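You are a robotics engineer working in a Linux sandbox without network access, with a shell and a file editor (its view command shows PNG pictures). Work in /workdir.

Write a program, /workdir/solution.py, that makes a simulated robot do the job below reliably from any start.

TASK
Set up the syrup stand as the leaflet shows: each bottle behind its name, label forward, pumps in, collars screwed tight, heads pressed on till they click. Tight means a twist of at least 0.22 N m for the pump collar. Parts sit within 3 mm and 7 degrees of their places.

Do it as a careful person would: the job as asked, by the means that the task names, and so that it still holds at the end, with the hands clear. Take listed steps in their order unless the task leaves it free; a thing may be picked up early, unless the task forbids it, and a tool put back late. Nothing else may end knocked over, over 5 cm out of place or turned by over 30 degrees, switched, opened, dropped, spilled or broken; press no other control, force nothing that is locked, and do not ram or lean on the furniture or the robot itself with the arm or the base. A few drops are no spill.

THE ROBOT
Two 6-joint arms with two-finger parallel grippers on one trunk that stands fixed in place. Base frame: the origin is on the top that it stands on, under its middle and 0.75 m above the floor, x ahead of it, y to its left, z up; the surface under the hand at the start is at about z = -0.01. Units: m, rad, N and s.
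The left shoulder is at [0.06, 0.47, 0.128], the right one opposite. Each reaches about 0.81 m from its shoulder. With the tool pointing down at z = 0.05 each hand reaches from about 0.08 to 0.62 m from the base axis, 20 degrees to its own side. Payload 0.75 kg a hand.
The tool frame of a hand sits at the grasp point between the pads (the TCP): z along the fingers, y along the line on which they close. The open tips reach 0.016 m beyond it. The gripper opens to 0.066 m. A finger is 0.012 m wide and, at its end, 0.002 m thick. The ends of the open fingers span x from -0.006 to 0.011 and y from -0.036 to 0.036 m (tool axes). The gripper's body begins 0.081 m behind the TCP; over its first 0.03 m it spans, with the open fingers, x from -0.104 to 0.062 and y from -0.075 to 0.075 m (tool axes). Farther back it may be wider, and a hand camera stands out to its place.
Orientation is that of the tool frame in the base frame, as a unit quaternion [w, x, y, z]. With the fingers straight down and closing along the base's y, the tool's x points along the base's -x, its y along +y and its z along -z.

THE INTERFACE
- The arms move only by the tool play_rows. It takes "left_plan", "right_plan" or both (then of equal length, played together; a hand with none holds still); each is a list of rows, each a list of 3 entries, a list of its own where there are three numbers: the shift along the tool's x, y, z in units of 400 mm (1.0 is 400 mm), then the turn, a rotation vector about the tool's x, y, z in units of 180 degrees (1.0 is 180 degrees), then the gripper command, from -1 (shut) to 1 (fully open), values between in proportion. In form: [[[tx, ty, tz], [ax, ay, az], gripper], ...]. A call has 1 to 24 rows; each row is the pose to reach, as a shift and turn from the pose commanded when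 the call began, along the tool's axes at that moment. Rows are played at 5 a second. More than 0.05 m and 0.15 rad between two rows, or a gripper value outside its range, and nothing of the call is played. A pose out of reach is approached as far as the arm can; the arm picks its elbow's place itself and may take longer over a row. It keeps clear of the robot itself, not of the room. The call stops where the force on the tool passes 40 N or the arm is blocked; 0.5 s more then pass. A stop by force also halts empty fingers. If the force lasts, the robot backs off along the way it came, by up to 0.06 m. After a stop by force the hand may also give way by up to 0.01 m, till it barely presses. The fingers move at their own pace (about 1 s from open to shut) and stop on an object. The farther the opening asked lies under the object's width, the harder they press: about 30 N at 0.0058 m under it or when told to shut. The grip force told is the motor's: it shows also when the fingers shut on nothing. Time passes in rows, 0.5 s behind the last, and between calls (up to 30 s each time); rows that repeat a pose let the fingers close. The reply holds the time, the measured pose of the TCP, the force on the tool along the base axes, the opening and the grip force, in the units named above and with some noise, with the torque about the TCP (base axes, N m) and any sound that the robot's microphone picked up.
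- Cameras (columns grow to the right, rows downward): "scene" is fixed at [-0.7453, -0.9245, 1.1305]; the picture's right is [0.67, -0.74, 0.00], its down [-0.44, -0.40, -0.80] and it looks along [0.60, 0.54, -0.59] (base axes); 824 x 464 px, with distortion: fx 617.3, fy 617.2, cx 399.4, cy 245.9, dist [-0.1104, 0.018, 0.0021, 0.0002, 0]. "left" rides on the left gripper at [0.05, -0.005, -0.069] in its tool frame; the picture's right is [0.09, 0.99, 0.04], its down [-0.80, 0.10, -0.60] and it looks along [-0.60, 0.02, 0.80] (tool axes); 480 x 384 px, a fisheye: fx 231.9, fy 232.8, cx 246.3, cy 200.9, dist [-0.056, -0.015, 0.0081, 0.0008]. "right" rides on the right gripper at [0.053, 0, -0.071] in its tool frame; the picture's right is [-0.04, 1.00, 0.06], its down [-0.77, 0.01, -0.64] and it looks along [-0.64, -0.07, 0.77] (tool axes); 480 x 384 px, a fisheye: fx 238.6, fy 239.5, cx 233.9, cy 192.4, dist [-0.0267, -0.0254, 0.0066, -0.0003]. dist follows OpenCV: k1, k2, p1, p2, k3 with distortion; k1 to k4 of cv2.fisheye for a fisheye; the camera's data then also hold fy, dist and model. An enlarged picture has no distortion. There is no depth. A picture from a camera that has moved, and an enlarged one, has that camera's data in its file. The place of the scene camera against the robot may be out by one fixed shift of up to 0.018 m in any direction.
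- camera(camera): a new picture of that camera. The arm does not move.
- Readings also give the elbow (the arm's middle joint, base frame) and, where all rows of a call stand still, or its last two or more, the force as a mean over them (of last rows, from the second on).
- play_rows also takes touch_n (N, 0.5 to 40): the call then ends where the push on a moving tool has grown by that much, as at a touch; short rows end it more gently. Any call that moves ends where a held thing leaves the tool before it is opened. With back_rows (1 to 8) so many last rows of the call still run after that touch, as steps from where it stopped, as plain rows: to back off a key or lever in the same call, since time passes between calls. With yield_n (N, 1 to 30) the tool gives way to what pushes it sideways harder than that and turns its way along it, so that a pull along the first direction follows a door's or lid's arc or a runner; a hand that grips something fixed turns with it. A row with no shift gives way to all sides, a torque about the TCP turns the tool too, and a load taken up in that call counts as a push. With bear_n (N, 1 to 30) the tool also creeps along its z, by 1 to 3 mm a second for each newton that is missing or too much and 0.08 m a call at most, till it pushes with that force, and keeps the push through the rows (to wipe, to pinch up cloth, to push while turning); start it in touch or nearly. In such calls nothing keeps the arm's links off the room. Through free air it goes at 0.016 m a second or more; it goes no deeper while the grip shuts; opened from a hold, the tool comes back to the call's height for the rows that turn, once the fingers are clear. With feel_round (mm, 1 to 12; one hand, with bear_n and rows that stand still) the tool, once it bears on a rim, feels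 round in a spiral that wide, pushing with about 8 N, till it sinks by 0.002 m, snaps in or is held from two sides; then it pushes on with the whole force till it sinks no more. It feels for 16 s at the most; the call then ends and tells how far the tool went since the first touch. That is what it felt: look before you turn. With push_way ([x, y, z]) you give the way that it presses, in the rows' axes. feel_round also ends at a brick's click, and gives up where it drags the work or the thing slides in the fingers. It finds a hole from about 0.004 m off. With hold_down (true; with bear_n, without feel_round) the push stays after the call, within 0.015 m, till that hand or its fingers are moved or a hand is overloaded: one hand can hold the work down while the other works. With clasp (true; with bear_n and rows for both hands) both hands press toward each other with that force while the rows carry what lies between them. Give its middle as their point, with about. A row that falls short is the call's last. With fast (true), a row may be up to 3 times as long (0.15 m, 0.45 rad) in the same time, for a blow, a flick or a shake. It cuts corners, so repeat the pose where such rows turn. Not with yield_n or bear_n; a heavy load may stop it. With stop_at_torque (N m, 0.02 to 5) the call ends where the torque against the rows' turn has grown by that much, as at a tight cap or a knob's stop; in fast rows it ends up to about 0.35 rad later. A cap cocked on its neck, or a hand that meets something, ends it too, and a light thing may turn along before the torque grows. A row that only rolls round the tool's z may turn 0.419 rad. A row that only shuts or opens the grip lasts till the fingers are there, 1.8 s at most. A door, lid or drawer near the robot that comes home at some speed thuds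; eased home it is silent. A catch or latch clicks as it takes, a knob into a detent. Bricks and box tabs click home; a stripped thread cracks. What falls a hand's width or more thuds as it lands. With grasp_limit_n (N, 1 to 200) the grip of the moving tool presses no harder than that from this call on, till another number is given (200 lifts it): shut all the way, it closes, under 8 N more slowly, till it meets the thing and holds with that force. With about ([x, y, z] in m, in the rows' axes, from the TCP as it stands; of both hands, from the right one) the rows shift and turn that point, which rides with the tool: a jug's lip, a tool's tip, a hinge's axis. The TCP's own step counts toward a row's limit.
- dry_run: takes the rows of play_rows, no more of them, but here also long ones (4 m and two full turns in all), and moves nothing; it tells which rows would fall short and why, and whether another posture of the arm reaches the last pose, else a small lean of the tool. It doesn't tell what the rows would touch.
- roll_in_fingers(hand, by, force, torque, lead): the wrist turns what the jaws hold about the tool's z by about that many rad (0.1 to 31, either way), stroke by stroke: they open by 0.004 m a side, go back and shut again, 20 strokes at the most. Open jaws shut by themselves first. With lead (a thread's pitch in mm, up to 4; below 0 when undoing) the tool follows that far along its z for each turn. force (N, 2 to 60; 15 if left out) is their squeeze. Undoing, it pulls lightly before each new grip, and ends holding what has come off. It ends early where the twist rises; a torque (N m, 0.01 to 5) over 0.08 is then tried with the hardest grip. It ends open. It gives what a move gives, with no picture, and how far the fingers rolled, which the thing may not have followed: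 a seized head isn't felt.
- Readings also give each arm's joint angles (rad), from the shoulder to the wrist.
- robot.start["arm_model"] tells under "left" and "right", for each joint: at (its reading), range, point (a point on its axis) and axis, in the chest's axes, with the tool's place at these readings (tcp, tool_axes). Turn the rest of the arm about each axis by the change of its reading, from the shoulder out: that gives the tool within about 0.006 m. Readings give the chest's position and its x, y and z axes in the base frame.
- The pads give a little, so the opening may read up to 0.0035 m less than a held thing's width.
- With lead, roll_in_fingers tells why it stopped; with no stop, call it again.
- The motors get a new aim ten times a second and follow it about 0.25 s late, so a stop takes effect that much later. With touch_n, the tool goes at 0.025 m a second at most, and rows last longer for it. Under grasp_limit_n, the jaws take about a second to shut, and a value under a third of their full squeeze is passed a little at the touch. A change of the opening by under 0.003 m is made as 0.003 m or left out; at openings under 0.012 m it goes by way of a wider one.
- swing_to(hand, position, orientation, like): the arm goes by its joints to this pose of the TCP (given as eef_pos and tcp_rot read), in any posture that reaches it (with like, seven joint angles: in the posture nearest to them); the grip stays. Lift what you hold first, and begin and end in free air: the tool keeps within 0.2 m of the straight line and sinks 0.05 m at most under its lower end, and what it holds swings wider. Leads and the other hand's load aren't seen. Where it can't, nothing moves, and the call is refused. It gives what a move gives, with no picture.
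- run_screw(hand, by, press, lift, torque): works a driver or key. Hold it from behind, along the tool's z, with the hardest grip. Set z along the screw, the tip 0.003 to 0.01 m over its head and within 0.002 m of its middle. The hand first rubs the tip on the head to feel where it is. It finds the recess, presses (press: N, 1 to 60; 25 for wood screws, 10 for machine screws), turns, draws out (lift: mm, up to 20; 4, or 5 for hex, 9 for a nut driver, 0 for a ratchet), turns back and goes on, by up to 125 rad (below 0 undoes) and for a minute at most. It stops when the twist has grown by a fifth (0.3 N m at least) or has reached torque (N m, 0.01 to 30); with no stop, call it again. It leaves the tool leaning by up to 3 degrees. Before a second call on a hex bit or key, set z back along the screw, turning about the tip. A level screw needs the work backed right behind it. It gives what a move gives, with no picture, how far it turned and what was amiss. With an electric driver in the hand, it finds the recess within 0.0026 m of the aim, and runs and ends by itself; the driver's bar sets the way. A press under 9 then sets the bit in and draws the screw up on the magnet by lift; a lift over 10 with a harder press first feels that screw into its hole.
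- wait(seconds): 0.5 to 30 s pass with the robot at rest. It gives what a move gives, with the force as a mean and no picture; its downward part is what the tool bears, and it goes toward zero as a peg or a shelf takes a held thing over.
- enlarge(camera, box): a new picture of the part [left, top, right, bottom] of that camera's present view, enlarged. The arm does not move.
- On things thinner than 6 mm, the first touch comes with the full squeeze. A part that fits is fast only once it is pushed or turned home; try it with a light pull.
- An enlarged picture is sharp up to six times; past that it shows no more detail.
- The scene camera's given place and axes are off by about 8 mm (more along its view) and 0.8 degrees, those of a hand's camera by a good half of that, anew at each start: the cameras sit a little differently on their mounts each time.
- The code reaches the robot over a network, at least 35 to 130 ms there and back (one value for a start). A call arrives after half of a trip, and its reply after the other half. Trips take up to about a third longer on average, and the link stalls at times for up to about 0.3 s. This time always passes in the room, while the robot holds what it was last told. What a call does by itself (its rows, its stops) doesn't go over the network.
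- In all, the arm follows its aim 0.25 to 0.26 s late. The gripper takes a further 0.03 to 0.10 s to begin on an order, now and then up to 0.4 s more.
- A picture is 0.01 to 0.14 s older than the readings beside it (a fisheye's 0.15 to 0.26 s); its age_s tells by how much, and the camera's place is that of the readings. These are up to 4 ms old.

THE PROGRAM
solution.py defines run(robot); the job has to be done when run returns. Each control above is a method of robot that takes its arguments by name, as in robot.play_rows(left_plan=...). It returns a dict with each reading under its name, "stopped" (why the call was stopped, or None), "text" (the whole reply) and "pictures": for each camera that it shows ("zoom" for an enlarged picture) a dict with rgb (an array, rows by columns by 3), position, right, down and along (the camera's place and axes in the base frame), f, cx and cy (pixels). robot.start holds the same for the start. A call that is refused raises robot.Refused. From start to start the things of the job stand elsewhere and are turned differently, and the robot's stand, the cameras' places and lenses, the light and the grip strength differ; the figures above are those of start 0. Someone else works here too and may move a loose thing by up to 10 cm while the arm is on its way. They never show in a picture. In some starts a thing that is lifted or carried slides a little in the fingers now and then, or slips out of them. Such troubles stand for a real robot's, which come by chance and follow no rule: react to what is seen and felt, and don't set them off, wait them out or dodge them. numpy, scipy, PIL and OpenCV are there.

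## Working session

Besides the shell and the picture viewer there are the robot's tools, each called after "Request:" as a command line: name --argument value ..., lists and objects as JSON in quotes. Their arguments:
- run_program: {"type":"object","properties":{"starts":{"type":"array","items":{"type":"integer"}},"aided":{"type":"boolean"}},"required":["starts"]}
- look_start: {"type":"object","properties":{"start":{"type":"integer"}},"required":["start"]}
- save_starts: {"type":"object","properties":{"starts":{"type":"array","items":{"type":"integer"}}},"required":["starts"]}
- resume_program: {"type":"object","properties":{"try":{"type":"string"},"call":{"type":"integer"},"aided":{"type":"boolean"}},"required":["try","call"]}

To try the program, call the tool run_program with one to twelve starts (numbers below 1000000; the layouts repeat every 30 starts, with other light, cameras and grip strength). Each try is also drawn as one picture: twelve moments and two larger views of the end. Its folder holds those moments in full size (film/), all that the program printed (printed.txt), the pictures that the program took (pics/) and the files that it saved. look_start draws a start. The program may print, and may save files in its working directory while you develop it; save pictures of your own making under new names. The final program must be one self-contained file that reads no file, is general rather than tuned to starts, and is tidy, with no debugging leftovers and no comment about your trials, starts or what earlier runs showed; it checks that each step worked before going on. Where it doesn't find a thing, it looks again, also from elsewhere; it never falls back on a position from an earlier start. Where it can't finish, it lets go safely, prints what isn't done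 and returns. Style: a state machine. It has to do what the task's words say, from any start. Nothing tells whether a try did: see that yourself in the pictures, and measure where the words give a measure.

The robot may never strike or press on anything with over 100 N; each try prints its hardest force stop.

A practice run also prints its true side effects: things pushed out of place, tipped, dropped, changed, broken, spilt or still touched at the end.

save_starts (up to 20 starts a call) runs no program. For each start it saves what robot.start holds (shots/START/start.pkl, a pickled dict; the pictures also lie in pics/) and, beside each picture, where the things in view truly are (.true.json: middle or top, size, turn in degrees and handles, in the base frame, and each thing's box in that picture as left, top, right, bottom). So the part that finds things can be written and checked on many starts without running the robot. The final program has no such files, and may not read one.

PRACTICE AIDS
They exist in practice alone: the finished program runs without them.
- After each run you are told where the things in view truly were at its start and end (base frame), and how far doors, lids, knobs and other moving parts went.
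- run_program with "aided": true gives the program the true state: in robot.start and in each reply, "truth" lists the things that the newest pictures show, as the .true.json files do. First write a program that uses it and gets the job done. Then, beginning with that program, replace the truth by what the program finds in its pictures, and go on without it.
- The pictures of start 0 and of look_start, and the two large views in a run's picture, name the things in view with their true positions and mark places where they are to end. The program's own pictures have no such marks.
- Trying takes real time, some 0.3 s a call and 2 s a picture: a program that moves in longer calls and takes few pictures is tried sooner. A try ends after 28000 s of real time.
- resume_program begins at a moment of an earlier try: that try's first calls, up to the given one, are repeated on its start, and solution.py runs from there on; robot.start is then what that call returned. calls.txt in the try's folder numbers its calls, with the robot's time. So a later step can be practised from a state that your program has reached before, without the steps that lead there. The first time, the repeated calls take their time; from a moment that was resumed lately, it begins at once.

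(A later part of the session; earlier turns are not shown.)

```bash
cd /workdir && cat src/5_spotting.py src/6_world.py
```

```text
# ------------------------------------------------------------------ spotting
# Rough poses from colours, the likeliest first. Each is checked by a closer look before it is believed.


def spot_stand(view):
    """Poses of the stand, each with its order of names: two plates with the third colour between them."""
    chart, height = Chart([view]), STAND_HEIGHT - 5 * MM
    masks, blobs = {}, []
    for flavour in FLAVOURS:
        mask = cv2.morphologyEx((chart.layer(flavour, height) > 0.4).astype(np.uint8), cv2.MORPH_CLOSE, np.ones((5, 5)))
        masks[flavour] = cv2.morphologyEx(mask, cv2.MORPH_OPEN, np.ones((3, 3)))
        _, _, stats, middles = cv2.connectedComponentsWithStats(masks[flavour])
        blobs += [(flavour, middle[::-1]) for stat, middle in zip(stats[1:], middles[1:]) if 90 < stat[4] < 600]
    for (first, left), (last, right) in itertools.permutations(blobs, 2):
        between = [flavour for flavour in FLAVOURS if flavour not in (first, last)]
        middle, size = (left + right) / 2, chart.cell * norm(right - left) / (2 * PITCH)
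        row, column = middle.astype(int)
        if (first != last and left[1] > right[1] and 0.7 < size < 1.35
                and masks[between[0]][row - 3:row + 4, column - 3:column + 4].sum() > 10):
            R = rz(heading(right - left))
            yield Pose(np.r_[chart.low + chart.cell * middle, height] - PLATE_Y * R[:, 1], R), (first, *between, last)


def spot_bottles(chart, table, scale, flavour):
    surface = chart.layer(flavour, table + scale * SYRUP_TOP)
    score = chart.around(surface, 0.012, 0.022) - 0.5 * chart.around(surface, 0.032, 0.04)
    return [Pose(np.r_[xy, table]) for _, xy in chart.peaks(score, 0.25, 0.05)]


def spot_collars(chart, table, scale):
    gold, light = (chart.layer(hue, table + scale * COLLAR_HEIGHT) for hue in ("gold", "light"))
    hole = soft(chart.around(light, 0, 0.005) / chart.around(light, 0.01, 0.015), 0.95, 0.7)
    score = hole * chart.around(gold, 0.01, 0.015) - chart.around(gold, 0.024, 0.03)
    return [Pose(np.r_[xy, table]) for _, xy in chart.peaks(score, 0.3)]


def turned_peaks(chart, table, yaws, scores, least, apart):
    """Poses at the peaks of scores that are given for each of some headings."""
    best = np.argmax(scores, axis=0)
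    return [Pose(np.r_[xy, table], rz(yaws[best[tuple(np.rint((xy - chart.low) / chart.cell).astype(int))]]))
            for _, xy in chart.peaks(np.max(scores, axis=0), least, apart)]


def spot_heads(chart, table, scale):
    black = chart.layer("black", table + scale * COLLAR_HEIGHT)
    dark = soft(chart.layer("light", table + scale * COLLAR_HEIGHT), 1.0, 0.3)
    body = chart.around(black, 0, 0.009) - chart.around(black, 0.017, 0.022)
    yaws, scores = np.arange(0, 360, 6) * DEG, []
    for yaw in yaws:
        left, spout, right = (chart.along(dark, yaw, (x - 0.0025, x + 0.0025), (-0.035, -0.021)) for x in (-0.01, 0, 0.01))
        scores.append(body * (0.3 + np.tanh(3 * (spout - np.maximum(left, right)))))
    return turned_peaks(chart, table, yaws, scores, 0.2, 0.025)


def spot_holders(chart, table, scale):
    """Poses of the holder: a bluish steel bar with the white flanges of three pumps on it."""
    steel = chart.layer("steel", table + scale * HOLDER_HEIGHT + 3 * MM)
    foot = soft(chart.around(chart.layer("grey", table + scale * COLLAR_HEIGHT), 0, 0.025), 0.3, 0.9)
    flange = foot * (chart.around(steel, 0.0145, 0.018) - chart.around(steel, 0, 0.01))
    yaws, cell = np.arange(-90, 90, 3) * DEG, np.array([-2, 2]) * MM
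    scores = [np.min([chart.along(flange, yaw, slot * scale * HOLDER_PITCH + cell, cell) for slot in (-1, 0, 1)], axis=0)
              for yaw in yaws]
    return turned_peaks(chart, table, yaws, scores, 0.04, 0.03)


# --------------------------------------------------------------------- world

POCKET_DEPTH = 0.0217
TALLEST = 0.165
# The trunk and the feet of the arms, in the base frame.
ROBOT_SOLIDS = [post(0.047, -0.02, 0.06), post(0.03, 0, 1, middle=(-0.012, 0))] + [
    solid for y in (-0.47, 0.47)
    for solid in (post(0.075, -0.02, 0.2, (0.05, 0), (0.01, y)), post(0.008, -0.02, 0.08, (0.16, 0.1), (0, y)))]


class Thing:
    def __init__(self, kind, pose, flavour=None):
        self.kind, self.pose, self.flavour = kind, pose, flavour
        self.home, self.slot, self.done = pose, None, False

    def __str__(self):
        return f"{self.flavour} {self.kind}" if self.flavour else self.kind


class World:
    """What is known of the things on the table. A thing's slot is the pocket where it has been fitted."""

    def __init__(self):
        self.scale = 1.0
        self.stand, self.order = None, None
        self.things, self.failed_moves = [], []

    @property
    def table(self):
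        return self.stand.pose.p[2] - self.scale * STAND_HEIGHT if self.stand else 0.0

    @property
    def surveyed(self):
        """Whether all that stands tall is known."""
        return not self.missing("bottle") and not self.missing("holder")

    def missing(self, kind, flavour=None):
        known = [thing for thing in self.things if thing.kind == kind and flavour in (None, thing.flavour)]
        return (1 if flavour or kind == "holder" else 3) - len(known)

    def shift(self, thing, pose):
        """Gives a thing a new pose; the stand takes along what is fitted in it."""
        for other in self.things if thing is self.stand else []:
            if other.slot is not None:
                other.pose = pose @ thing.pose.inv() @ other.pose
        thing.pose = pose

    def loose(self, kind):
        return [thing for thing in self.things if thing.kind == kind and thing.slot is None]

    def fitted(self, kind, slot):
        return next((thing for thing in self.things if thing.kind == kind and thing.slot == slot), None)

    def pocket(self, slot):
        return self.stand.pose @ Pose(self.scale * np.array([(slot - 1) * PITCH, POCKET_Y, -POCKET_DEPTH]))

    def seat(self, kind, slot):
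        """Where a part is to end, by the part that it goes on."""
        if kind == "bottle":
            return self.pocket(slot)
        below, height = {"pump": ("bottle", BOTTLE_HEIGHT - PUMP_SEAT), "collar": ("pump", COLLAR_SEAT),
                         "head": ("pump", PUMP_HEIGHT - HEAD_SOCKET)}[kind]
        return Pose(self.fitted(below, slot).pose(self.scale * height * EZ), rz(self.stand.pose.yaw))

    def outline(self, thing):
        if thing.kind == "stand":
            return stand_outline(self.order)
        if thing.kind == "bottle" and thing in self.things:
            return labelled_bottle_outline(thing.flavour, 0 if thing.slot is None else POCKET_DEPTH)
        if thing.kind == "bottle":
            return bottle_outline(thing.flavour)
        if thing.kind == "pump":
            collared = thing.slot is not None and self.fitted("collar", thing.slot)
            return functools.partial(pump_outline, lowest=COLLAR_SEAT + COLLAR_HEIGHT + THREAD_LENGTH if collared else PUMP_SEAT)
        return {"collar": collar_outline if thing.slot is None else fitted_collar_outline, "head": head_outline}[thing.kind]

    def chart(self, views):
        """A chart on which things are sought first before the leaflet, and never on the robot or the stand."""
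        chart = Chart(views)
        ahead, aside = np.moveaxis(chart.xy, -1, 0)
        x, y, _ = np.moveaxis(self.stand.pose.inv()(np.dstack([ahead, aside, 0 * ahead])), -1, 0)
        chart.likely[(y > 0.05 + 0.25 * abs(x)) | (ahead < 0)] = 0.4
        chart.likely[(abs(x) < STAND_TOP[0] / 2) & (abs(y) < STAND_TOP[1] / 2)] = 0
        chart.likely[(ahead < 0.17) & (abs(aside) > 0.36) | (np.hypot(ahead, aside) < 0.06)] = 0
        return chart

    def bodies(self, kind, rim=0.0):
        """The corners of each solid of a kind of thing, in its own frame."""
        round_about = ring(1, 0, ANY_STEP, 24)[1::2, :3]
        return [np.vstack([solid[:3] + (solid[6] + rim) * round_about + solid[3:6] * np.sign(round_about + end * EZ)
                           for end in (-1, 1)]) for solid in self.scale * np.array(SOLIDS[kind])]

    def points(self, kind):
        return np.vstack(self.bodies(kind))


class Obstacles:
    """What an arm and its load have to keep clear of."""

    def __init__(self, world, arm, without=()):
        self.world, self.arm = world, arm
        things = [thing for thing in world.things if thing is not arm.held and thing not in without]
        solids = [(Pose(), solid) for solid in ROBOT_SOLIDS]
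        solids += [(thing.pose, world.scale * solid) for thing in things for solid in SOLIDS[thing.kind]]
        if world.surveyed:
            sides = [thing.pose.p[1] for thing in world.things]
            edges = max(sides + [0.36]) + 0.07, min(sides + [-0.48]) - 0.09
            solids += [(Pose(), post(0, 0, TALLEST, (0.4, 0.3), (0.58, y + 0.3 * np.sign(y)))) for y in edges]
        else:
            solids.append((Pose(), post(0, 0, TALLEST, (2, 2))))
        self.middles = np.array([pose(solid[:3]) for pose, solid in solids])
        self.axes = np.array([pose.R for pose, _ in solids])
        self.sizes = np.array([solid[3:] for _, solid in solids])

    def behind(self, points):
        """The distance to the leaflet that leans back behind the things, and to the wall."""
        if not self.world.stand:
            return 0.48 - 0.2 * np.maximum(-points[:, 1], 0) - points[:, 0]
        from_stand = self.world.stand.pose.inv()
        x, y, _ = from_stand(points).T
        height = points[:, 2] - self.world.table
        known = from_stand([thing.pose.p for thing in self.world.things]) + 0.025 * EY
        known = np.vstack([known, (-0.12, 0.055, 0), (0.12, 0.055, 0)])
        foot = (known[:, 1] - 0.12 * abs(x[:, None] - known[:, 0])).max(1)
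        leaflet = np.max([0.9 * (foot + 0.5 * height - y), height - 0.27, abs(x) - 0.38], axis=0)
        return np.minimum(leaflet, foot + 0.2 - y)

    def distance(self, points):
        extents = norm(self.sizes[:, :3], axis=1) + self.sizes[:, 3]
        near = norm(self.middles - np.clip(self.middles, points.min(0), points.max(0)), axis=1) < extents + 0.08
        over = abs((points - self.middles[near, None]) @ self.axes[near]) - self.sizes[near, None, :3]
        beside = np.hypot(*np.maximum(over[..., :2], 0).T).T + np.minimum(over[..., :2].max(-1), 0) - self.sizes[near, 3:]
        above = over[..., 2]
        gaps = np.hypot(np.maximum(beside, 0), np.maximum(above, 0)) + np.minimum(np.maximum(beside, above), 0)
        return np.minimum(gaps.min(0, initial=0.08), self.behind(points))

    def clearance(self, pose, points):
        """How far some points that ride with the tool, and the forearm, are from everything."""
        joints = self.arm.chain(self.arm.inverse(pose))[1]
        gaps = self.distance(np.vstack([np.linspace(joints[2], joints[3], 9)[3:], pose(points)]))
        return min(gaps[:6].min() - 0.045, gaps[6:].min())


def carried_points(world, arm):
    """Points over the hand and its load, in the tool frame."""
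    hand = hand_points(max(arm.gap(), arm.opening))
    return np.vstack([hand, arm.in_hand(world.points(arm.held.kind))]) if arm.held else hand


def plan_travel(world, arm, goal):
    """The lowest way to a pose that is clear of everything, or None."""
    start, obstacles, points = arm.pose(), Obstacles(world, arm), carried_points(world, arm)
    least_ease = min(0, arm.ease(start), arm.ease(goal)) - 0.03
    detours = [np.zeros(3)] + [length * level(angle) for length in (0.03, 0.06) for angle in np.arange(8) * np.pi / 4]
    for detour, margin, lift in itertools.product(detours, (0.022, 0.008), np.arange(0, 0.36, 0.025)):
        height = min(start.p[2], goal.p[2]) + lift
        up, over = (arm.drawn_in(pose.moved(detour).raised(max(0, height - pose.p[2]))) for pose in (start, goal))
        if min(obstacles.clearance(pose, points) for pose in (up, over)) < margin:
            continue
        legs = [(line(start, up, 0.018), min(obstacles.clearance(start, points) - 2 * MM, 3 * MM), start, up),
                ((arm.sweep if arm.held else arm.swing)(up, over), margin, None, None),
                (line(over, goal, 0.018), min(obstacles.clearance(goal, points) - 2 * MM, 3 * MM), over, goal)]
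        legs = [(poses, least) for poses, least, a, b in legs if a is None or norm(a.p - b.p) > MM]
        if all(arm.ease(pose) > least_ease and obstacles.clearance(pose, points) > least
               for poses, least in legs for pose in poses):
            return [pose for poses, _ in legs for pose in poses]
    return None


def travel(world, arm, goal):
    poses = plan_travel(world, arm, goal)
    if poses is None:
        raise Trouble(f"the {arm.name} arm finds no clear way")
    arm.glide(poses + [goal])


def approach(world, arm, goal):
    """Travels to where fine work begins."""
    travel(world, arm, goal)
    arm.anchor()


def park(world, arm):
    goal = Pose([0.25, 0.43 * arm.side, 0.26], tool_rot(-0.2 * arm.side))
    if not world.stand:
        arm.glide(arm.swing(arm.pose(), goal))
    elif norm(arm.pose().p - goal.p) > 0.04:
        travel(world, arm, goal)


def make_room(world, arms, arm):
    for other in arms:
        if other is not arm:
            park(world, other)


def viewpoint(world, arm, point, distance, azimuth, slant):
    """A safe pose from which the camera sees a point past the fingers, or None."""
    R = tool_rot(azimuth, slant - 14 * DEG)
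    pose = Pose(point - distance * tool_rot(azimuth, slant)[:, 2] - R @ arm.told_mount.p, R)
    return pose if arm.ease(pose) > 0.03 and Obstacles(world, arm).clearance(pose, hand_points(FULL_GAP)) > 0.03 else None


def overlook(world, arm, x, y):
    """A picture of a part of the table, from as straight above as the arm gets; None if it can't."""
    point = np.array([x, y, world.table])
    for slant, turn in itertools.product(np.array([8, 16, 0, 24, 32, -10, 40]) * DEG, (0, 0.5, -0.5)):
        pose = viewpoint(world, arm, point, 0.34 / np.cos(slant), heading(point - arm.shoulder) + turn, slant)
        if pose and plan_travel(world, arm, pose):
            travel(world, arm, pose)
            return look(arm)
    return None


def close_view(world, arm, thing, reach):
    """An enlarged view of a thing, without what stands before it."""
    points = world.points(thing.kind)
    if thing.kind == "pump" and thing is not arm.held:
        points[:, 2] = np.maximum(points[:, 2], world.scale * (COLLAR_SEAT if thing.slot is not None else PUMP_SEAT))
    if arm.held:
        arm.held.pose = arm.pose() @ arm.in_hand
    middle = thing.pose(points.mean(0))
    view = zoom(arm, thing.pose(points + reach * (unit(points * [1, 1, 0]) - (points[:, 2:] < MM) * (thing is arm.held) * EZ)))
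    for other in world.things:
        if other is not thing and other.kind not in ("stand", "holder") and (other.slot is None or other.slot != thing.slot):
            for body in world.bodies(other.kind, MM):
                if thing.kind == "stand" or norm(other.pose(body.mean(0)) - view.camera.p) < norm(middle - view.camera.p):
                    view.hide(other.pose(body))
    return view


# --------------------------------------------------------------- calibration

STAND_SEARCH = [(0.34, -0.05), (0.42, 0.0), (0.26, -0.1), (0.42, -0.15), (0.26, 0.05), (0.4, 0.12)]


class Calibration:
    """Finds the errors of both arms, and the stand's pose and scale, from pictures of the stand."""

    def __init__(self, world, arms):
        self.world, self.arms, self.shots = world, arms, []

    def run(self):
        world = self.world
        for arm in self.arms:
            self.find_stand(arm)
            for number, pose in enumerate(self.poses(arm, 12)):
                if plan_travel(world, arm, pose):
                    travel(world, arm, pose)
                    view = zoom(arm, world.stand.pose(corners(0, (0.25, 0.11, 0))), 6 if number > 3 else 25)
                    if self.take(view, self.fit(view, world.stand.pose, world.order, 0.03)) and number < 5:
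                        self.solve()
            park(world, arm)
        misfits = self.solve()
        for arm in self.arms:
            if sum(misfit < 9 for shot, misfit in zip(self.shots, misfits) if shot[0] is arm) < 8:
                raise Trouble(f"the {arm.name} hand's pictures of the stand don't agree")

    def find_stand(self, arm):
        world = self.world
        for x, y in ([world.stand.pose.p[:2]] if world.stand else []) + STAND_SEARCH:
            view = overlook(world, arm, x, y)
            for guess, order in spot_stand(view) if view else []:
                fit = self.fit(view, guess, order, 0.012)
                if self.take(view, fit):
                    if not world.stand:
                        world.stand, world.order = Thing("stand", fit.pose.upright()), order
                        world.things.append(world.stand)
                    self.solve()
                    return
        raise Trouble("the stand was not found")

    def poses(self, arm, count):
        """Views of the stand with the joints as different as can be."""
        chance, obstacles = np.random.default_rng(0), Obstacles(self.world, arm)
        stand = self.world.stand.pose.p
        out, poses = heading(stand - arm.shoulder), []
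        for _ in range(2500):
            lean = np.cross(level(out + chance.uniform(-0.6, 1.1) * arm.side), EZ) * chance.uniform(0, 0.9)
            R = rotm(lean) @ tool_rot(out + chance.uniform(-2.6, 2.6))
            pose = Pose(stand - R @ [chance.uniform(-0.06, -0.02), 0, chance.uniform(0.17, 0.33)], R)
            if pose.p[2] > 0.2 and arm.ease(pose) > 0.08 and obstacles.clearance(pose, hand_points(FULL_GAP)) > 0.03:
                poses.append(pose)
        joints = np.array([arm.inverse(pose) for pose in poses])
        joints, chosen = joints / joints.std(0), [0]
        while len(chosen) < count:
            chosen.append(norm(joints[:, None] - joints[chosen], axis=2).min(1).argmax())
        chosen.sort(key=lambda i: (joints[i, 5] < 0, abs(joints[i, 5])))
        return [poses[i] for i in chosen]

    def fit(self, view, guess, order, reach):
        outline, scale, spread = stand_outline(order), self.world.scale, np.repeat([0.03, 0.1], 3)
        guess, = search(outline, scale, view, guess.turned(np.array([-4, 0, 4]) * DEG), reach)
        return Fit(outline, scale, [view], Fit(outline, scale, [view], guess, spread, 8 * MM).pose, spread)

    def take(self, view, fit):
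        if fit.match < 0.75 or fit.support < 180:
            return False
        seen = view.camera.inv() @ fit.pose
        spread = np.linalg.inv(fit.information) / 2 + np.diag(np.repeat([0.2 * MM, 0.05 * DEG], 3) ** 2)
        weight = np.linalg.cholesky(np.linalg.inv(spread)).T
        self.shots.append((view.arm, view.joints, Pose(seen.p / self.world.scale, seen.R), weight))
        return True

    def misfits(self, x):
        stand, errors = Pose(x[:3], rz(x[3])), dict(zip(self.arms, np.split(x[5:], 2)))
        return np.array([
            weight @ (arm.true_forward(q, errors[arm]) @ arm.mount(errors[arm]) @ Pose(seen.p * x[4], seen.R)).to(stand)
            for arm, q, seen, weight in self.shots])

    def solve(self):
        """Updates the stand, the scale and the arms' errors. Gives how badly each picture fits."""
        world = self.world
        x = np.r_[world.stand.pose.p, world.stand.pose.yaw, world.scale, self.arms[0].errors, self.arms[1].errors]
        usual = np.r_[x[:2], STAND_HEIGHT - 5 * MM, x[3], 1, np.zeros(len(x) - 5)]
        prior = np.r_[1, 1, 5 * MM, 1, 0.03, ARM_ERROR_SPREAD, ARM_ERROR_SPREAD] ** -2
        for tolerance in (100, 12, 6):
            misfits = self.misfits(x)
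            J = np.stack([(self.misfits(x + 1e-6 * step) - misfits).ravel() / 1e-6 for step in np.eye(len(x))], 1)
            weight = np.repeat(1 / (1 + (norm(misfits, axis=1) / tolerance) ** 2), 6)
            x = x + np.linalg.solve(J.T @ (J * weight[:, None]) + np.diag(prior),
                                    prior * (usual - x) - J.T @ (weight * misfits.ravel()))
        world.stand.pose, world.scale = Pose(x[:3], rz(x[3])), x[4]
        self.arms[0].errors, self.arms[1].errors = np.split(x[5:], 2)
        return norm(self.misfits(x), axis=1)
```

```bash
cd /workdir && cat src/7_finding.py src/8_handling.py
```

```text
# ------------------------------------------------------------------- finding

SURVEY = [(0.08, 0.25), (0.1, 0.08), (0.22, 0.02), (0.36, 0.03), (0.46, 0.15), (0.33, 0.17), (0.2, 0.2), (0.22, 0.34),
          (0.35, 0.33), (0.48, 0.32)]
SURVEY += [(x, -y) for x, y in SURVEY] + [(0.5, -0.46), (0.33, -0.46)]
LEAST_MATCH = {"stand": 0.7, "bottle": 0.55, "pump": 0.6, "collar": 0.65, "head": 0.75}
EYE_CATCH = {"bottle": 0.06, "holder": HOLDER_HEIGHT, "pump": PUMP_STEP}
ROUND = ("pump", "collar")


def measure(world, thing, view, reach, turn=8 * DEG, tilt=0.3 * DEG):
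    """Corrects the pose of a thing that stands about where it is thought to. False if it isn't there."""
    outline, turn = world.outline(thing), 0 if thing.kind in ROUND else turn
    poses = thing.pose.upright().turned(np.linspace(-turn, turn, 2 * int(turn / (4 * DEG)) + 1))
    fit = max((Fit(outline, world.scale, [view], guess, [0.01, 0.01, 3 * MM, tilt, tilt, turn + 1e-4], 1.5 * MM)
               for guess in search(outline, world.scale, view, poses, reach, 3, steps=14)), key=lambda fit: fit.match)
    found = fit.match > LEAST_MATCH[thing.kind] and abs(fit.pose.p[2] - thing.pose.p[2]) < 0.008
    if found:
        world.shift(thing, fit.pose)
    return found


def label_contrasts(world, bottle, view):
    """For each face that the view shows, by its quarter turns, how much it has of the label's bands."""
    contrasts = {}
    bands = np.array([[(x, -BOTTLE_HALF, z) for x in np.linspace(-0.01, 0.01, 9) for z in np.linspace(low, high, 11)[2:-2]]
                      for low, high in zip(LABEL_BANDS, LABEL_BANDS[1:])])
    for quarter in range(4):
        pose = bottle.pose @ Pose(R=rz(quarter * np.pi / 2))
        points = pose(world.scale * bands)
        pixels = view.pixels(points)
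        if unit(view.camera.p - points.mean((0, 1))) @ pose.R[:, 1] < -0.17 and view.shows(pixels).mean() > 0.9:
            low, middle, high = np.log(sample(view.rgb, pixels).min(-1) + 8)
            contrasts[quarter] = min(np.median(low), np.median(high)) - np.percentile(middle, 25)
    return contrasts


def look_round(world, arms, thing):
    """Brings a camera to one side of a thing after another. Yields the arm each time."""
    point = thing.pose.p + world.scale * EYE_CATCH.get(thing.kind, 0.01) * EZ
    arm = min(arms, key=lambda arm: (bool(arm.held), norm(point - arm.shoulder)))
    make_room(world, arms, arm)
    out, seen = heading(point - arm.shoulder), []
    sides = list(out + np.array([0, 30, -30, 60, -60, 90, -90, 120, -120, 150, -150]) * DEG)
    while sides:
        side = max(sides, key=lambda side: min([abs(wrap(side - other)) for other in seen] + [80 * DEG]))
        sides.remove(side)
        for slant in np.array([36, 30] if thing.kind == "bottle" else [18, 28, 8]) * DEG:
            pose = viewpoint(world, arm, point, (0.3 - point[2]) / np.cos(slant), side, slant)
            if pose and plan_travel(world, arm, pose):
                travel(world, arm, pose)
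                seen.append(side)
                yield arm
                break


def inspect(world, arms, thing):
    """Whether a closer look confirms a thing."""
    return any(measure(world, thing, close_view(world, arm, thing, 0.014), 0.012, 16 * DEG)
               for arm in itertools.islice(look_round(world, arms, thing), 2))


def inspect_bottle(world, arms, bottle):
    """Whether closer looks confirm a bottle and show which face has the label."""
    faces, misses = {}, 0
    for arm in look_round(world, arms, bottle):
        view = close_view(world, arm, bottle, 0.016)
        if measure(world, bottle, view, 0.014, 8 * DEG if faces else 44 * DEG):
            faces.update(label_contrasts(world, bottle, view))
        else:
            misses += 1
        labelled = [quarter for quarter in faces if faces[quarter] > 0.25] or set(range(4)) - set(faces)
        if len(labelled) == 1:
            bottle.pose = bottle.pose @ Pose(R=rz(labelled.pop() * np.pi / 2))
            return True
        if misses > 1 + len(faces):
            break
    return False


def inspect_holder(world, arms, holder):
    """The pumps that closer looks show in the holder."""
    seats = [holder.pose @ Pose(world.scale * np.array([slot * HOLDER_PITCH, 0, HOLDER_HEIGHT - PUMP_SEAT]))
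             for slot in (-1, 0, 1)]
    pumps, found = [Thing("pump", seat) for seat in seats], []
    for arm in itertools.islice(look_round(world, arms, holder), 2):
        found += [pump for pump in pumps
                  if pump not in found and measure(world, pump, close_view(world, arm, pump, 0.014), 0.012)]
        if len(found) >= world.missing("pump"):
            break
    return found


def identify(world, arms, views):
    """Adds to the world what is missing in it and is found in the views."""
    chart, table, scale = world.chart(views), world.table, world.scale

    def candidates(kind, poses, flavour=None):
        fresh = (Thing(kind, pose, flavour) for pose in poses
                 if all(norm((pose.p - other.pose.p)[:2]) > 0.02 for other in world.things))
        return itertools.takewhile(lambda _: world.missing(kind, flavour), itertools.islice(fresh, 5))

    for flavour in FLAVOURS:
        for bottle in candidates("bottle", spot_bottles(chart, table, scale, flavour), flavour):
            if inspect_bottle(world, arms, bottle):
                world.things.append(bottle)
    for kind, spot in (("collar", spot_collars), ("head", spot_heads)):
        for thing in candidates(kind, spot(chart, table, scale)) if world.missing(kind) else []:
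            if inspect(world, arms, thing):
                world.things.append(thing)
    for holder in candidates("holder", spot_holders(chart, table, scale)) if world.missing("holder") else []:
        pumps = inspect_holder(world, arms, holder)
        if len(pumps) >= world.missing("pump"):
            world.things += [holder] + pumps


def survey(world, arms, places):
    """Looks at places of the table from above and takes up what is found there."""
    views = []
    for x, y in places:
        arm = min(arms, key=lambda arm: abs(arm.shoulder[1] - y))
        make_room(world, arms, arm)
        views += filter(None, [overlook(world, arm, x, y)])
    for view, thing in itertools.product(views, world.things):
        for body in world.bodies(thing.kind) if thing.slot is not None else []:
            view.hide(thing.pose(body))
    if views:
        identify(world, arms, views)


def refind_stand(world, arms):
    """Looks for the stand anew. Gives how far it has been moved."""
    stand, before = world.stand, world.stand.pose
    for (x, y), arm in itertools.product([before.p[:2]] + STAND_SEARCH, [arm for arm in arms if not arm.held]):
        make_room(world, arms, arm)
        view = overlook(world, arm, x, y)
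        for guess in [before] + [pose for pose, order in spot_stand(view) if order == world.order] if view else []:
            world.shift(stand, Pose([*guess.p[:2], before.p[2]], guess.R))
            if measure(world, stand, close_view(world, arm, stand, 0.02), 0.015):
                return norm(stand.pose.p - before.p)
            world.shift(stand, before)
    raise Trouble("the stand was not found")


# ------------------------------------------------------------ planning grips

PINCH = np.array([0.0035, 0, 0.010])
ALL_ROUND = range(0, 360, 15)
# height and width where the pads meet it; headings and pitches of the tool (degrees, the best pitch first);
# straight way up that the hand needs where it is taken and where it is fitted; harmless slide in the fingers
Handle = collections.namedtuple("Handle", "height width headings pitches rise_from rise_to slide")
HANDLES = {
    "bottle": Handle(0.058, 2 * BOTTLE_HALF, (0, 90, 180, 270), (15, 25, 5, 35, 45), 0.08, 0.036, 0.01),
    "pump": Handle(0.1175, 0.0151, ALL_ROUND, (20, 30, 10, 40, 50, 58, 66), 0.115, 0.115, 0.006),
    "collar": Handle(0.008, 2 * COLLAR_RADIUS, ALL_ROUND, (10, 20, 0, 30), 0.04, 0.065, 0.004),
    "head": Handle(0.013, 2 * HEAD_RADIUS, (60, 75, 90, 105, 120, 240, 255, 270, 285, 300), (10, 20, 0, 30), 0.04, 0.04, 0.0055),
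}
Move = collections.namedtuple("Move", "merit arm thing hold target slot", defaults=[None])


class GripPlanner:
    """Finds how a thing is best held so that it can be both taken and set down."""

    def __init__(self, world, arms, thing, slot=None):
        self.world, self.arms, self.thing, self.handle = world, arms, thing, HANDLES[thing.kind]
        mates = [other for other in world.things if other is thing or slot is not None and other.slot == slot]
        self.at_source, self.at_target = ({arm: Obstacles(world, arm, without) for arm in arms} for without in ([thing], mates))
        self.hand = hand_points(open_gap(world, thing))
        self.bulk = self.hand[self.hand[:, 2] < (0.007 if thing.kind == "pump" else np.inf)]
        self.known = {}

    def hold(self, azimuth, pitch):
        """The tool's pose in the thing's frame."""
        R = tool_rot(azimuth * DEG, pitch * DEG)
        return Pose(self.world.scale * self.handle.height * EZ - R @ PINCH, R)

    def merit(self, obstacles, tool, rise):
        """From 0 to 1, how easily and freely the tool comes straight down to a pose; below 0 if it can't."""
        arm, key = obstacles.arm, (obstacles, rise, *np.round(np.r_[tool.p, tool.R[:, 0], tool.R[:, 2]], 3))
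            merit = min(arm.ease(tool), arm.ease(tool.raised(rise)) + 0.02, 0.3) / 0.27 - 0.1
            if merit > 0:
                room = min(obstacles.clearance(tool.raised(height), self.bulk) for height in (0, rise / 2, rise))
                merit = min(merit, (room - 3 * MM) / 0.012) if tool(self.hand)[:, 2].min() > self.world.table - 4 * MM else -1
            self.known[key] = merit

    def best(self, source, target, rise):
        """The best move from one pose to another, or None. A round thing may end turned."""
        turns = ALL_ROUND if self.thing.kind in ROUND else [0]
        targets, best = [target @ Pose(R=rz(turn * DEG)) for turn in turns], None
        for (rank, pitch), arm, azimuth in itertools.product(enumerate(self.handle.pitches), self.arms, self.handle.headings):
            hold = self.hold(azimuth, pitch)
            failures = sum(move.arm is arm and abs(move.hold.tilt - hold.tilt) < DEG for move in self.world.failed_moves)
            most = (1 - 0.08 * rank) * 0.8 ** failures**2
            if best and best.merit >= most:
                continue
            taking = self.merit(self.at_source[arm], source @ hold, self.handle.rise_from)
            for end in targets if taking > 0 else []:
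                setting = self.merit(self.at_target[arm], end @ hold, rise)
                merit = most * (min(taking, setting) + taking * setting) / 2
                if setting > 0 and (not best or merit > best.merit):
                    best = Move(merit, arm, self.thing, hold, end)
        return best

    def relay(self, target):
        """The best first move to a free place of the table from which the target can be reached, or None."""
        world, best = self.world, None
        places = np.array([(x, y, world.table + 0.01) for x in np.arange(0.1, 0.36, 0.02) for y in np.arange(-0.24, 0.25, 0.02)])
        room = np.minimum(self.at_source[self.arms[0]].distance(places), 0.075) - 0.03 * abs(places[:, 1] - target.p[1] / 2)
        for _ in range(8):
            place = places[room.argmax()]
            if room.max() < 0.045 or best and best.merit > 0.8:
                break
            room[norm(places - place, axis=1) < 0.05] = 0
            for yaw in [0] if self.thing.kind in ROUND else range(0, 360, 30):
                stop = Pose([*place[:2], world.table], rz(yaw * DEG))
                second = self.best(stop, target, self.handle.rise_to)
                first = second and self.best(self.thing.pose, stop, self.handle.rise_from)
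                if first and (not best or first.merit * second.merit > best.merit):
                    best = first._replace(merit=first.merit * second.merit)
        return best


def choose_move(world, arms, kind, slots):
    """The next move of a part toward one of the slots, which are tried in their order."""
    moves, pairs = [], []
    for slot in slots:
        seat = world.seat(kind, slot)
        for thing in world.loose(kind):
            if thing.flavour in (None, world.order[slot]):
                planner = GripPlanner(world, arms, thing, slot)
                move = planner.best(thing.pose, seat, planner.handle.rise_to)
                moves += [move._replace(slot=slot)] if move else []
                pairs.append((planner, seat))
        if any(move.merit > 0.2 or kind == "pump" for move in moves):
            break
    else:
        relays = filter(None, (planner.relay(seat) for planner, seat in pairs if kind != "pump"))
        moves += [move._replace(merit=move.merit / 4) for move in itertools.islice(relays, 1)]
    if not moves:
        raise Trouble(f"no {kind} can be brought to its place")
    return max(moves, key=lambda move: move.merit)


def open_gap(world, thing):
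    return min(world.scale * HANDLES[thing.kind].width + 0.018, FULL_GAP)


# ------------------------------------------------------------------ handling


class Lost(Trouble):
    """A thing isn't where it was thought to be."""

    def __init__(self, thing, how):
        super().__init__(f"the {thing} {how}")
        self.thing = thing


class Misplaced(Lost):
    """A thing is in sight, but doesn't sit as it should."""


def headroom(world, thing):
    """How far the tool has to rise from its hold on a thing for the fingers to be over it."""
    return world.points(thing.kind)[:, 2].max() - world.scale * HANDLES[thing.kind].height + 0.022


def grasps(world, arm, thing):
    """Whether the fingers' gap is that of the thing."""
    return abs(arm.gap() + MM - world.scale * HANDLES[thing.kind].width) < 4 * MM


def take(world, move):
    """Grips a thing, lifts it a little and sees that it follows."""
    arm, thing, handle, above = move.arm, move.thing, HANDLES[move.thing.kind], headroom(world, move.thing)
    arm.opening = FULL_GAP
    approach(world, arm, (thing.pose @ move.hold).raised(above))
    if not measure(world, thing, close_view(world, arm, thing, 0.014), 0.012):
        raise Lost(thing, "is not where it was")
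    thing.home, tool = thing.pose, thing.pose @ move.hold
    arm.opening = open_gap(world, thing)
    arm.move(tool.raised(above - 0.008))
    arm.settle(tool.raised(above - 0.008), PINCH, 1.5 * MM)
    arm.move(tool.raised(5 * MM), 0.008)
    arm.settle(tool, PINCH, 0.6 * MM, 4)
    arm.grip(0)
    if not grasps(world, arm, thing):
        raise Lost(thing, "is not in the fingers")
    arm.held, arm.in_hand = thing, move.hold.inv()
    arm.move(arm.pose().raised(0.06 if thing.kind == "pump" else 0.02), 0.008)
    if check_hold(world, arm) > handle.slide:
        raise Misplaced(thing, "has slid in the fingers")
    if thing.kind == "pump":
        arm.move(tool.raised(handle.rise_from), 0.01)


def check_hold(world, arm):
    """Measures how the held thing sits in the fingers, where it may have slid and swung. Gives how far it has slid."""
    thing, scale = arm.held, world.scale
    if arm.empty():
        raise Trouble(f"the {thing} has left the fingers")
    view = close_view(world, arm, thing, 0.012)
    outline = pump_outline if thing.kind == "pump" else world.outline(thing)
    guess, closing = view.tool @ arm.in_hand, view.tool.R[:, 1]
    axes = np.array([np.cross(closing, guess.R[:, 2]), closing, guess.R[:, 2]])
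    spread = [3 * MM, MM, 3 * MM, 0.3 * DEG, 2 * DEG, {"bottle": 0.2 * DEG, "head": 3 * DEG}.get(thing.kind, 1e-4)]
    fits = [Fit(outline, scale, [view], guess, spread, 2 * MM, axes.T)]
    pinch, twists = view.tool @ Pose(PINCH), np.arange(-24, 25, 8) * DEG if thing.kind == "head" else [0]
    for drop in (0, 0.015, 0.03):
        for swing in np.arange(-14, 15, 2) * DEG if fits[0].match < 0.9 else []:
            poses = (pinch @ Pose(R=rotm(swing * EY)) @ pinch.inv() @ guess).raised(-drop).turned(twists)
            fits.append(Fit(outline, scale, [view], *search(outline, scale, view, poses, 0.011, 1, axes[::2]), spread, 2 * MM, axes.T))
        fit = max(fits, key=lambda fit: fit.match + 0.06 * (fit is fits[0]))
        if fit.match > 0.8:
            break
    if fit.match < 0.55:
        raise Misplaced(thing, "can't be made out in the fingers")
    before, arm.in_hand = arm.in_hand, view.tool.inv() @ fit.pose
    return norm(arm.in_hand.inv()(PINCH) - before.inv()(PINCH))


def let_go(world, arm):
    """Opens the fingers and draws them up from the thing."""
    arm.relax()
    thing, tool = arm.held, arm.pose()
    thing.pose, arm.held = (tool @ arm.in_hand).upright(), None
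    arm.grip(open_gap(world, thing))
    arm.move(arm.drawn_in(tool.raised(headroom(world, thing))), 0.01)


def set_down(world, arm, target):
    """Stands the held thing on the table, or a pump in its holder."""
    hover = target.raised(HANDLES["pump"].rise_from if arm.held.kind == "pump" else 0.03) @ arm.in_hand.inv()
    if norm(arm.off(hover, arm.in_hand.p)[:2]) > 0.01:
        approach(world, arm, hover)
        with contextlib.suppress(Misplaced):
            check_hold(world, arm)
    arm.lower(target.raised(-0.01) @ arm.in_hand.inv(), arm.in_hand.p, 2.0, 6 * MM, free=0.02)


def sight(world, arm, pump, hover):
    """Measures a pump in the stand from near the hover pose, looking past the fingers and their load."""
    marks = pump.pose(world.scale * np.outer((PUMP_STEP - 0.01, PUMP_HEIGHT), EZ))
    bodies = finger_pieces(arm.gap()) + [arm.in_hand(body) for body in world.bodies(arm.held.kind)]
    screens = [cv2.convexHull(project(arm.lens, arm.mount().inv()(body)).astype(np.float32)) for body in bodies]
    obstacles, points = Obstacles(world, arm), carried_points(world, arm)
    for tip, ahead, aside, up in sorted(itertools.product(range(5), range(4), range(-2, 3), range(4)), key=norm):
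        pose = hover @ Pose(PINCH, rotm(-EY * tip * 8 * DEG)) @ Pose(0.015 * np.array([-ahead, aside, 0]) - PINCH)
        pose = pose.raised(0.02 * up + 0.002 * tip)
        pixels = project(arm.lens, (pose @ arm.mount()).inv()(marks))
        margin = min(-cv2.pointPolygonTest(screen, tuple(pixel), True) for screen in screens for pixel in pixels)
        if (margin > 0.15 * arm.lens["f"] and in_sight(arm, pose, marks[0]) and arm.ease(pose) > 0
                and obstacles.clearance(pose, points) > 3 * MM and plan_travel(world, arm, pose)):
            approach(world, arm, pose)
            return measure(world, pump, close_view(world, arm, pump, 0.012), 0.01, tilt=DEG)
    raise Trouble(f"the pump can't be seen past the {arm.held}")


def peck(world, arm, seat, height, rim, depth, spacing, push=2.0):
    """Brings the held thing down past a narrow place, trying all round its aim. Gives the seat as found.

    The narrow place meets the thing at a height on it. Rim over its seat it is borne unless it fits; depth lower it is in.
    """
    for number in range(24):
        aim = seat.moved(spacing * np.sqrt(number) * level(2.4 * number))
        goal, point = aim.raised(rim - depth) @ arm.in_hand.inv(), arm.in_hand(height * EZ)
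        arm.settle(goal.raised(depth + 4 * MM), point, tries=2)
        if arm.lower(goal, point, push, free=depth + 2 * MM) < 1.5 * MM:
            return aim
        arm.nudge(goal, point, arm.off(goal, point)[2] + depth + 4 * MM, learn=0.2)
        if number % 4 == 0:
            check_hold(world, arm)
    raise Trouble(f"the {arm.held} doesn't go in")


def fit_bottle(world, arm, slot, target):
    """Stands the held bottle in its pocket."""
    rim = world.scale * POCKET_DEPTH
    approach(world, arm, target.raised(rim + 0.014) @ arm.in_hand.inv())
    check_hold(world, arm)
    if not measure(world, world.stand, close_view(world, arm, world.stand, 0.005), 0.008, 4 * DEG):
        raise Lost(world.stand, "is not where it was")
    seat = peck(world, arm, world.pocket(slot), 0, rim, 7 * MM, 0.6 * MM)
    if arm.lower(seat.raised(-0.01) @ arm.in_hand.inv(), arm.in_hand.p, 4.0) > 0.016:
        raise Trouble("the bottle doesn't go down in its pocket")


def fit_pump(world, arm, slot, target):
    """Lowers the held pump into its bottle."""
    bottle, scale = world.fitted("bottle", slot), world.scale
    approach(world, arm, target.raised(scale * PUMP_SEAT + 0.012) @ arm.in_hand.inv())
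    check_hold(world, arm)
    if in_sight(arm, arm.pose(), bottle.pose.p) and not measure(world, bottle, close_view(world, arm, bottle, 0.008), 0.008, 4 * DEG):
        raise Lost(bottle, "is not where it was")
    goal = Pose(world.seat("pump", slot).p, target.R) @ arm.in_hand.inv()
    arm.settle(goal.raised(scale * PUMP_SEAT + 0.008), arm.in_hand.p, 1.5 * MM)
    arm.move(goal.raised(scale * PUMP_SEAT - 0.012), 0.008)
    if -arm.off(goal, arm.in_hand.p)[2] > scale * PUMP_SEAT - 0.006:
        raise Trouble("the pump's tube misses the bottle")
    arm.move(goal.raised(0.045), 0.008)
    if arm.lower(goal.raised(-0.01), arm.in_hand(0.08 * EZ), 3.0, 6 * MM, free=0.05) > 0.016:
        raise Trouble("the pump doesn't go down in the bottle")


def fit_collar(world, arm, slot, target):
    """Lowers the held collar over the pump onto the bottle's thread."""
    pump, scale = world.fitted("pump", slot), world.scale
    tip = scale * (PUMP_HEIGHT - COLLAR_SEAT)
    if not sight(world, arm, pump, target.raised(tip + 0.012) @ arm.in_hand.inv()):
        raise Lost(pump, "is not where it was")
    check_hold(world, arm)
    rim = scale * (PUMP_STEP - COLLAR_SEAT - COLLAR_ROOF)
    seat = Pose(pump.pose(scale * PUMP_STEP * EZ), target.R).raised(scale * (COLLAR_SEAT - PUMP_STEP))
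    goal = seat @ arm.in_hand.inv()
    arm.move(goal.raised(tip + 0.01), 0.008)
    arm.settle(goal.raised(tip + 0.006), arm.in_hand.p, 1.5 * MM)
    arm.move(goal.raised(rim + 6 * MM), 0.006)
    seat = peck(world, arm, seat, scale * COLLAR_ROOF, rim, 6 * MM, 0.5 * MM)
    arm.lower(seat @ arm.in_hand.inv(), arm.in_hand.p, 4.0)


def press(arm, goal, point, most):
    """Pushes down ever harder, till a click is heard or a point of the tool sinks to the goal or drifts aside."""
    for push in range(8, most + 1, 2):
        off = arm.off(goal, point)
        if arm.link.clicked() or off[2] > 0 or norm(off[:2]) > 3 * MM or norm(arm.reading("contact_force")) > 33:
            break
        arm.nudge(goal, point, -MM, push=push, learn=0)


def fit_head(world, arm, slot, target):
    """Pushes the held head onto the pump's tip till it clicks or the fingers slide."""
    pump, socket = world.fitted("pump", slot), world.scale * HEAD_SOCKET
    if not sight(world, arm, pump, target.raised(socket + 0.014) @ arm.in_hand.inv()):
        raise Lost(pump, "is not where it was")
    seat = world.seat("head", slot)
    arm.move(seat.raised(socket + 0.012) @ arm.in_hand.inv(), 0.008)
    check_hold(world, arm)
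    arm.link.sounds = ""
    seat = peck(world, arm, seat, 0, socket, 0.5 * socket, 0.6 * MM, push=10.0)
    press(arm, seat.raised(-MM) @ arm.in_hand.inv(), arm.in_hand.p, 26)
    arm.in_hand = arm.pose().inv() @ seat


def press_head(world, arms, head):
    """Presses on a head's top with the tips of both fingers, as upright as may be, till it clicks."""
    planner, top = GripPlanner(world, arms, head, head.slot), world.scale * HEAD_HEIGHT * EZ

    def tips(pitch):
        """The point of the fingertips that bears: their middle, or their lower edge."""
        return np.array([FINGER[0, 2] if pitch else FINGER[0, 1:3].mean(), 0, FINGER[0, 0]])

    def hold(azimuth, pitch):
        R = tool_rot(azimuth * DEG, pitch * DEG)
        return head.pose.upright() @ Pose(top - R @ tips(pitch), R)

    arm, azimuth, pitch = max(itertools.product(arms, ALL_ROUND, (0, 4, 8, 14, 20, 30)),
                              key=lambda way: min(planner.merit(planner.at_target[way[0]], hold(*way[1:]), 0.015), 0.1) - way[2] / 400)
    make_room(world, arms, arm)
    arm.opening = FULL_GAP
    approach(world, arm, hold(azimuth, pitch).raised(0.015))
    if not measure(world, head, close_view(world, arm, head, 0.01), 0.006, tilt=2 * DEG):
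        raise Lost(head, "is not on the pump")
    goal, point = hold(azimuth, pitch), tips(pitch)
    arm.grip(0.012)
    arm.settle(goal.raised(0.006), point, 0.6 * MM)
    arm.lower(goal.raised(-0.008), point, 4.0, 3 * MM, free=0.012)
    press(arm, goal.raised(-0.008), point, 30)
    arm.relax()
    arm.move(goal.raised(0.015), 0.008)
    arm.grip(FULL_GAP)
    return arm
```

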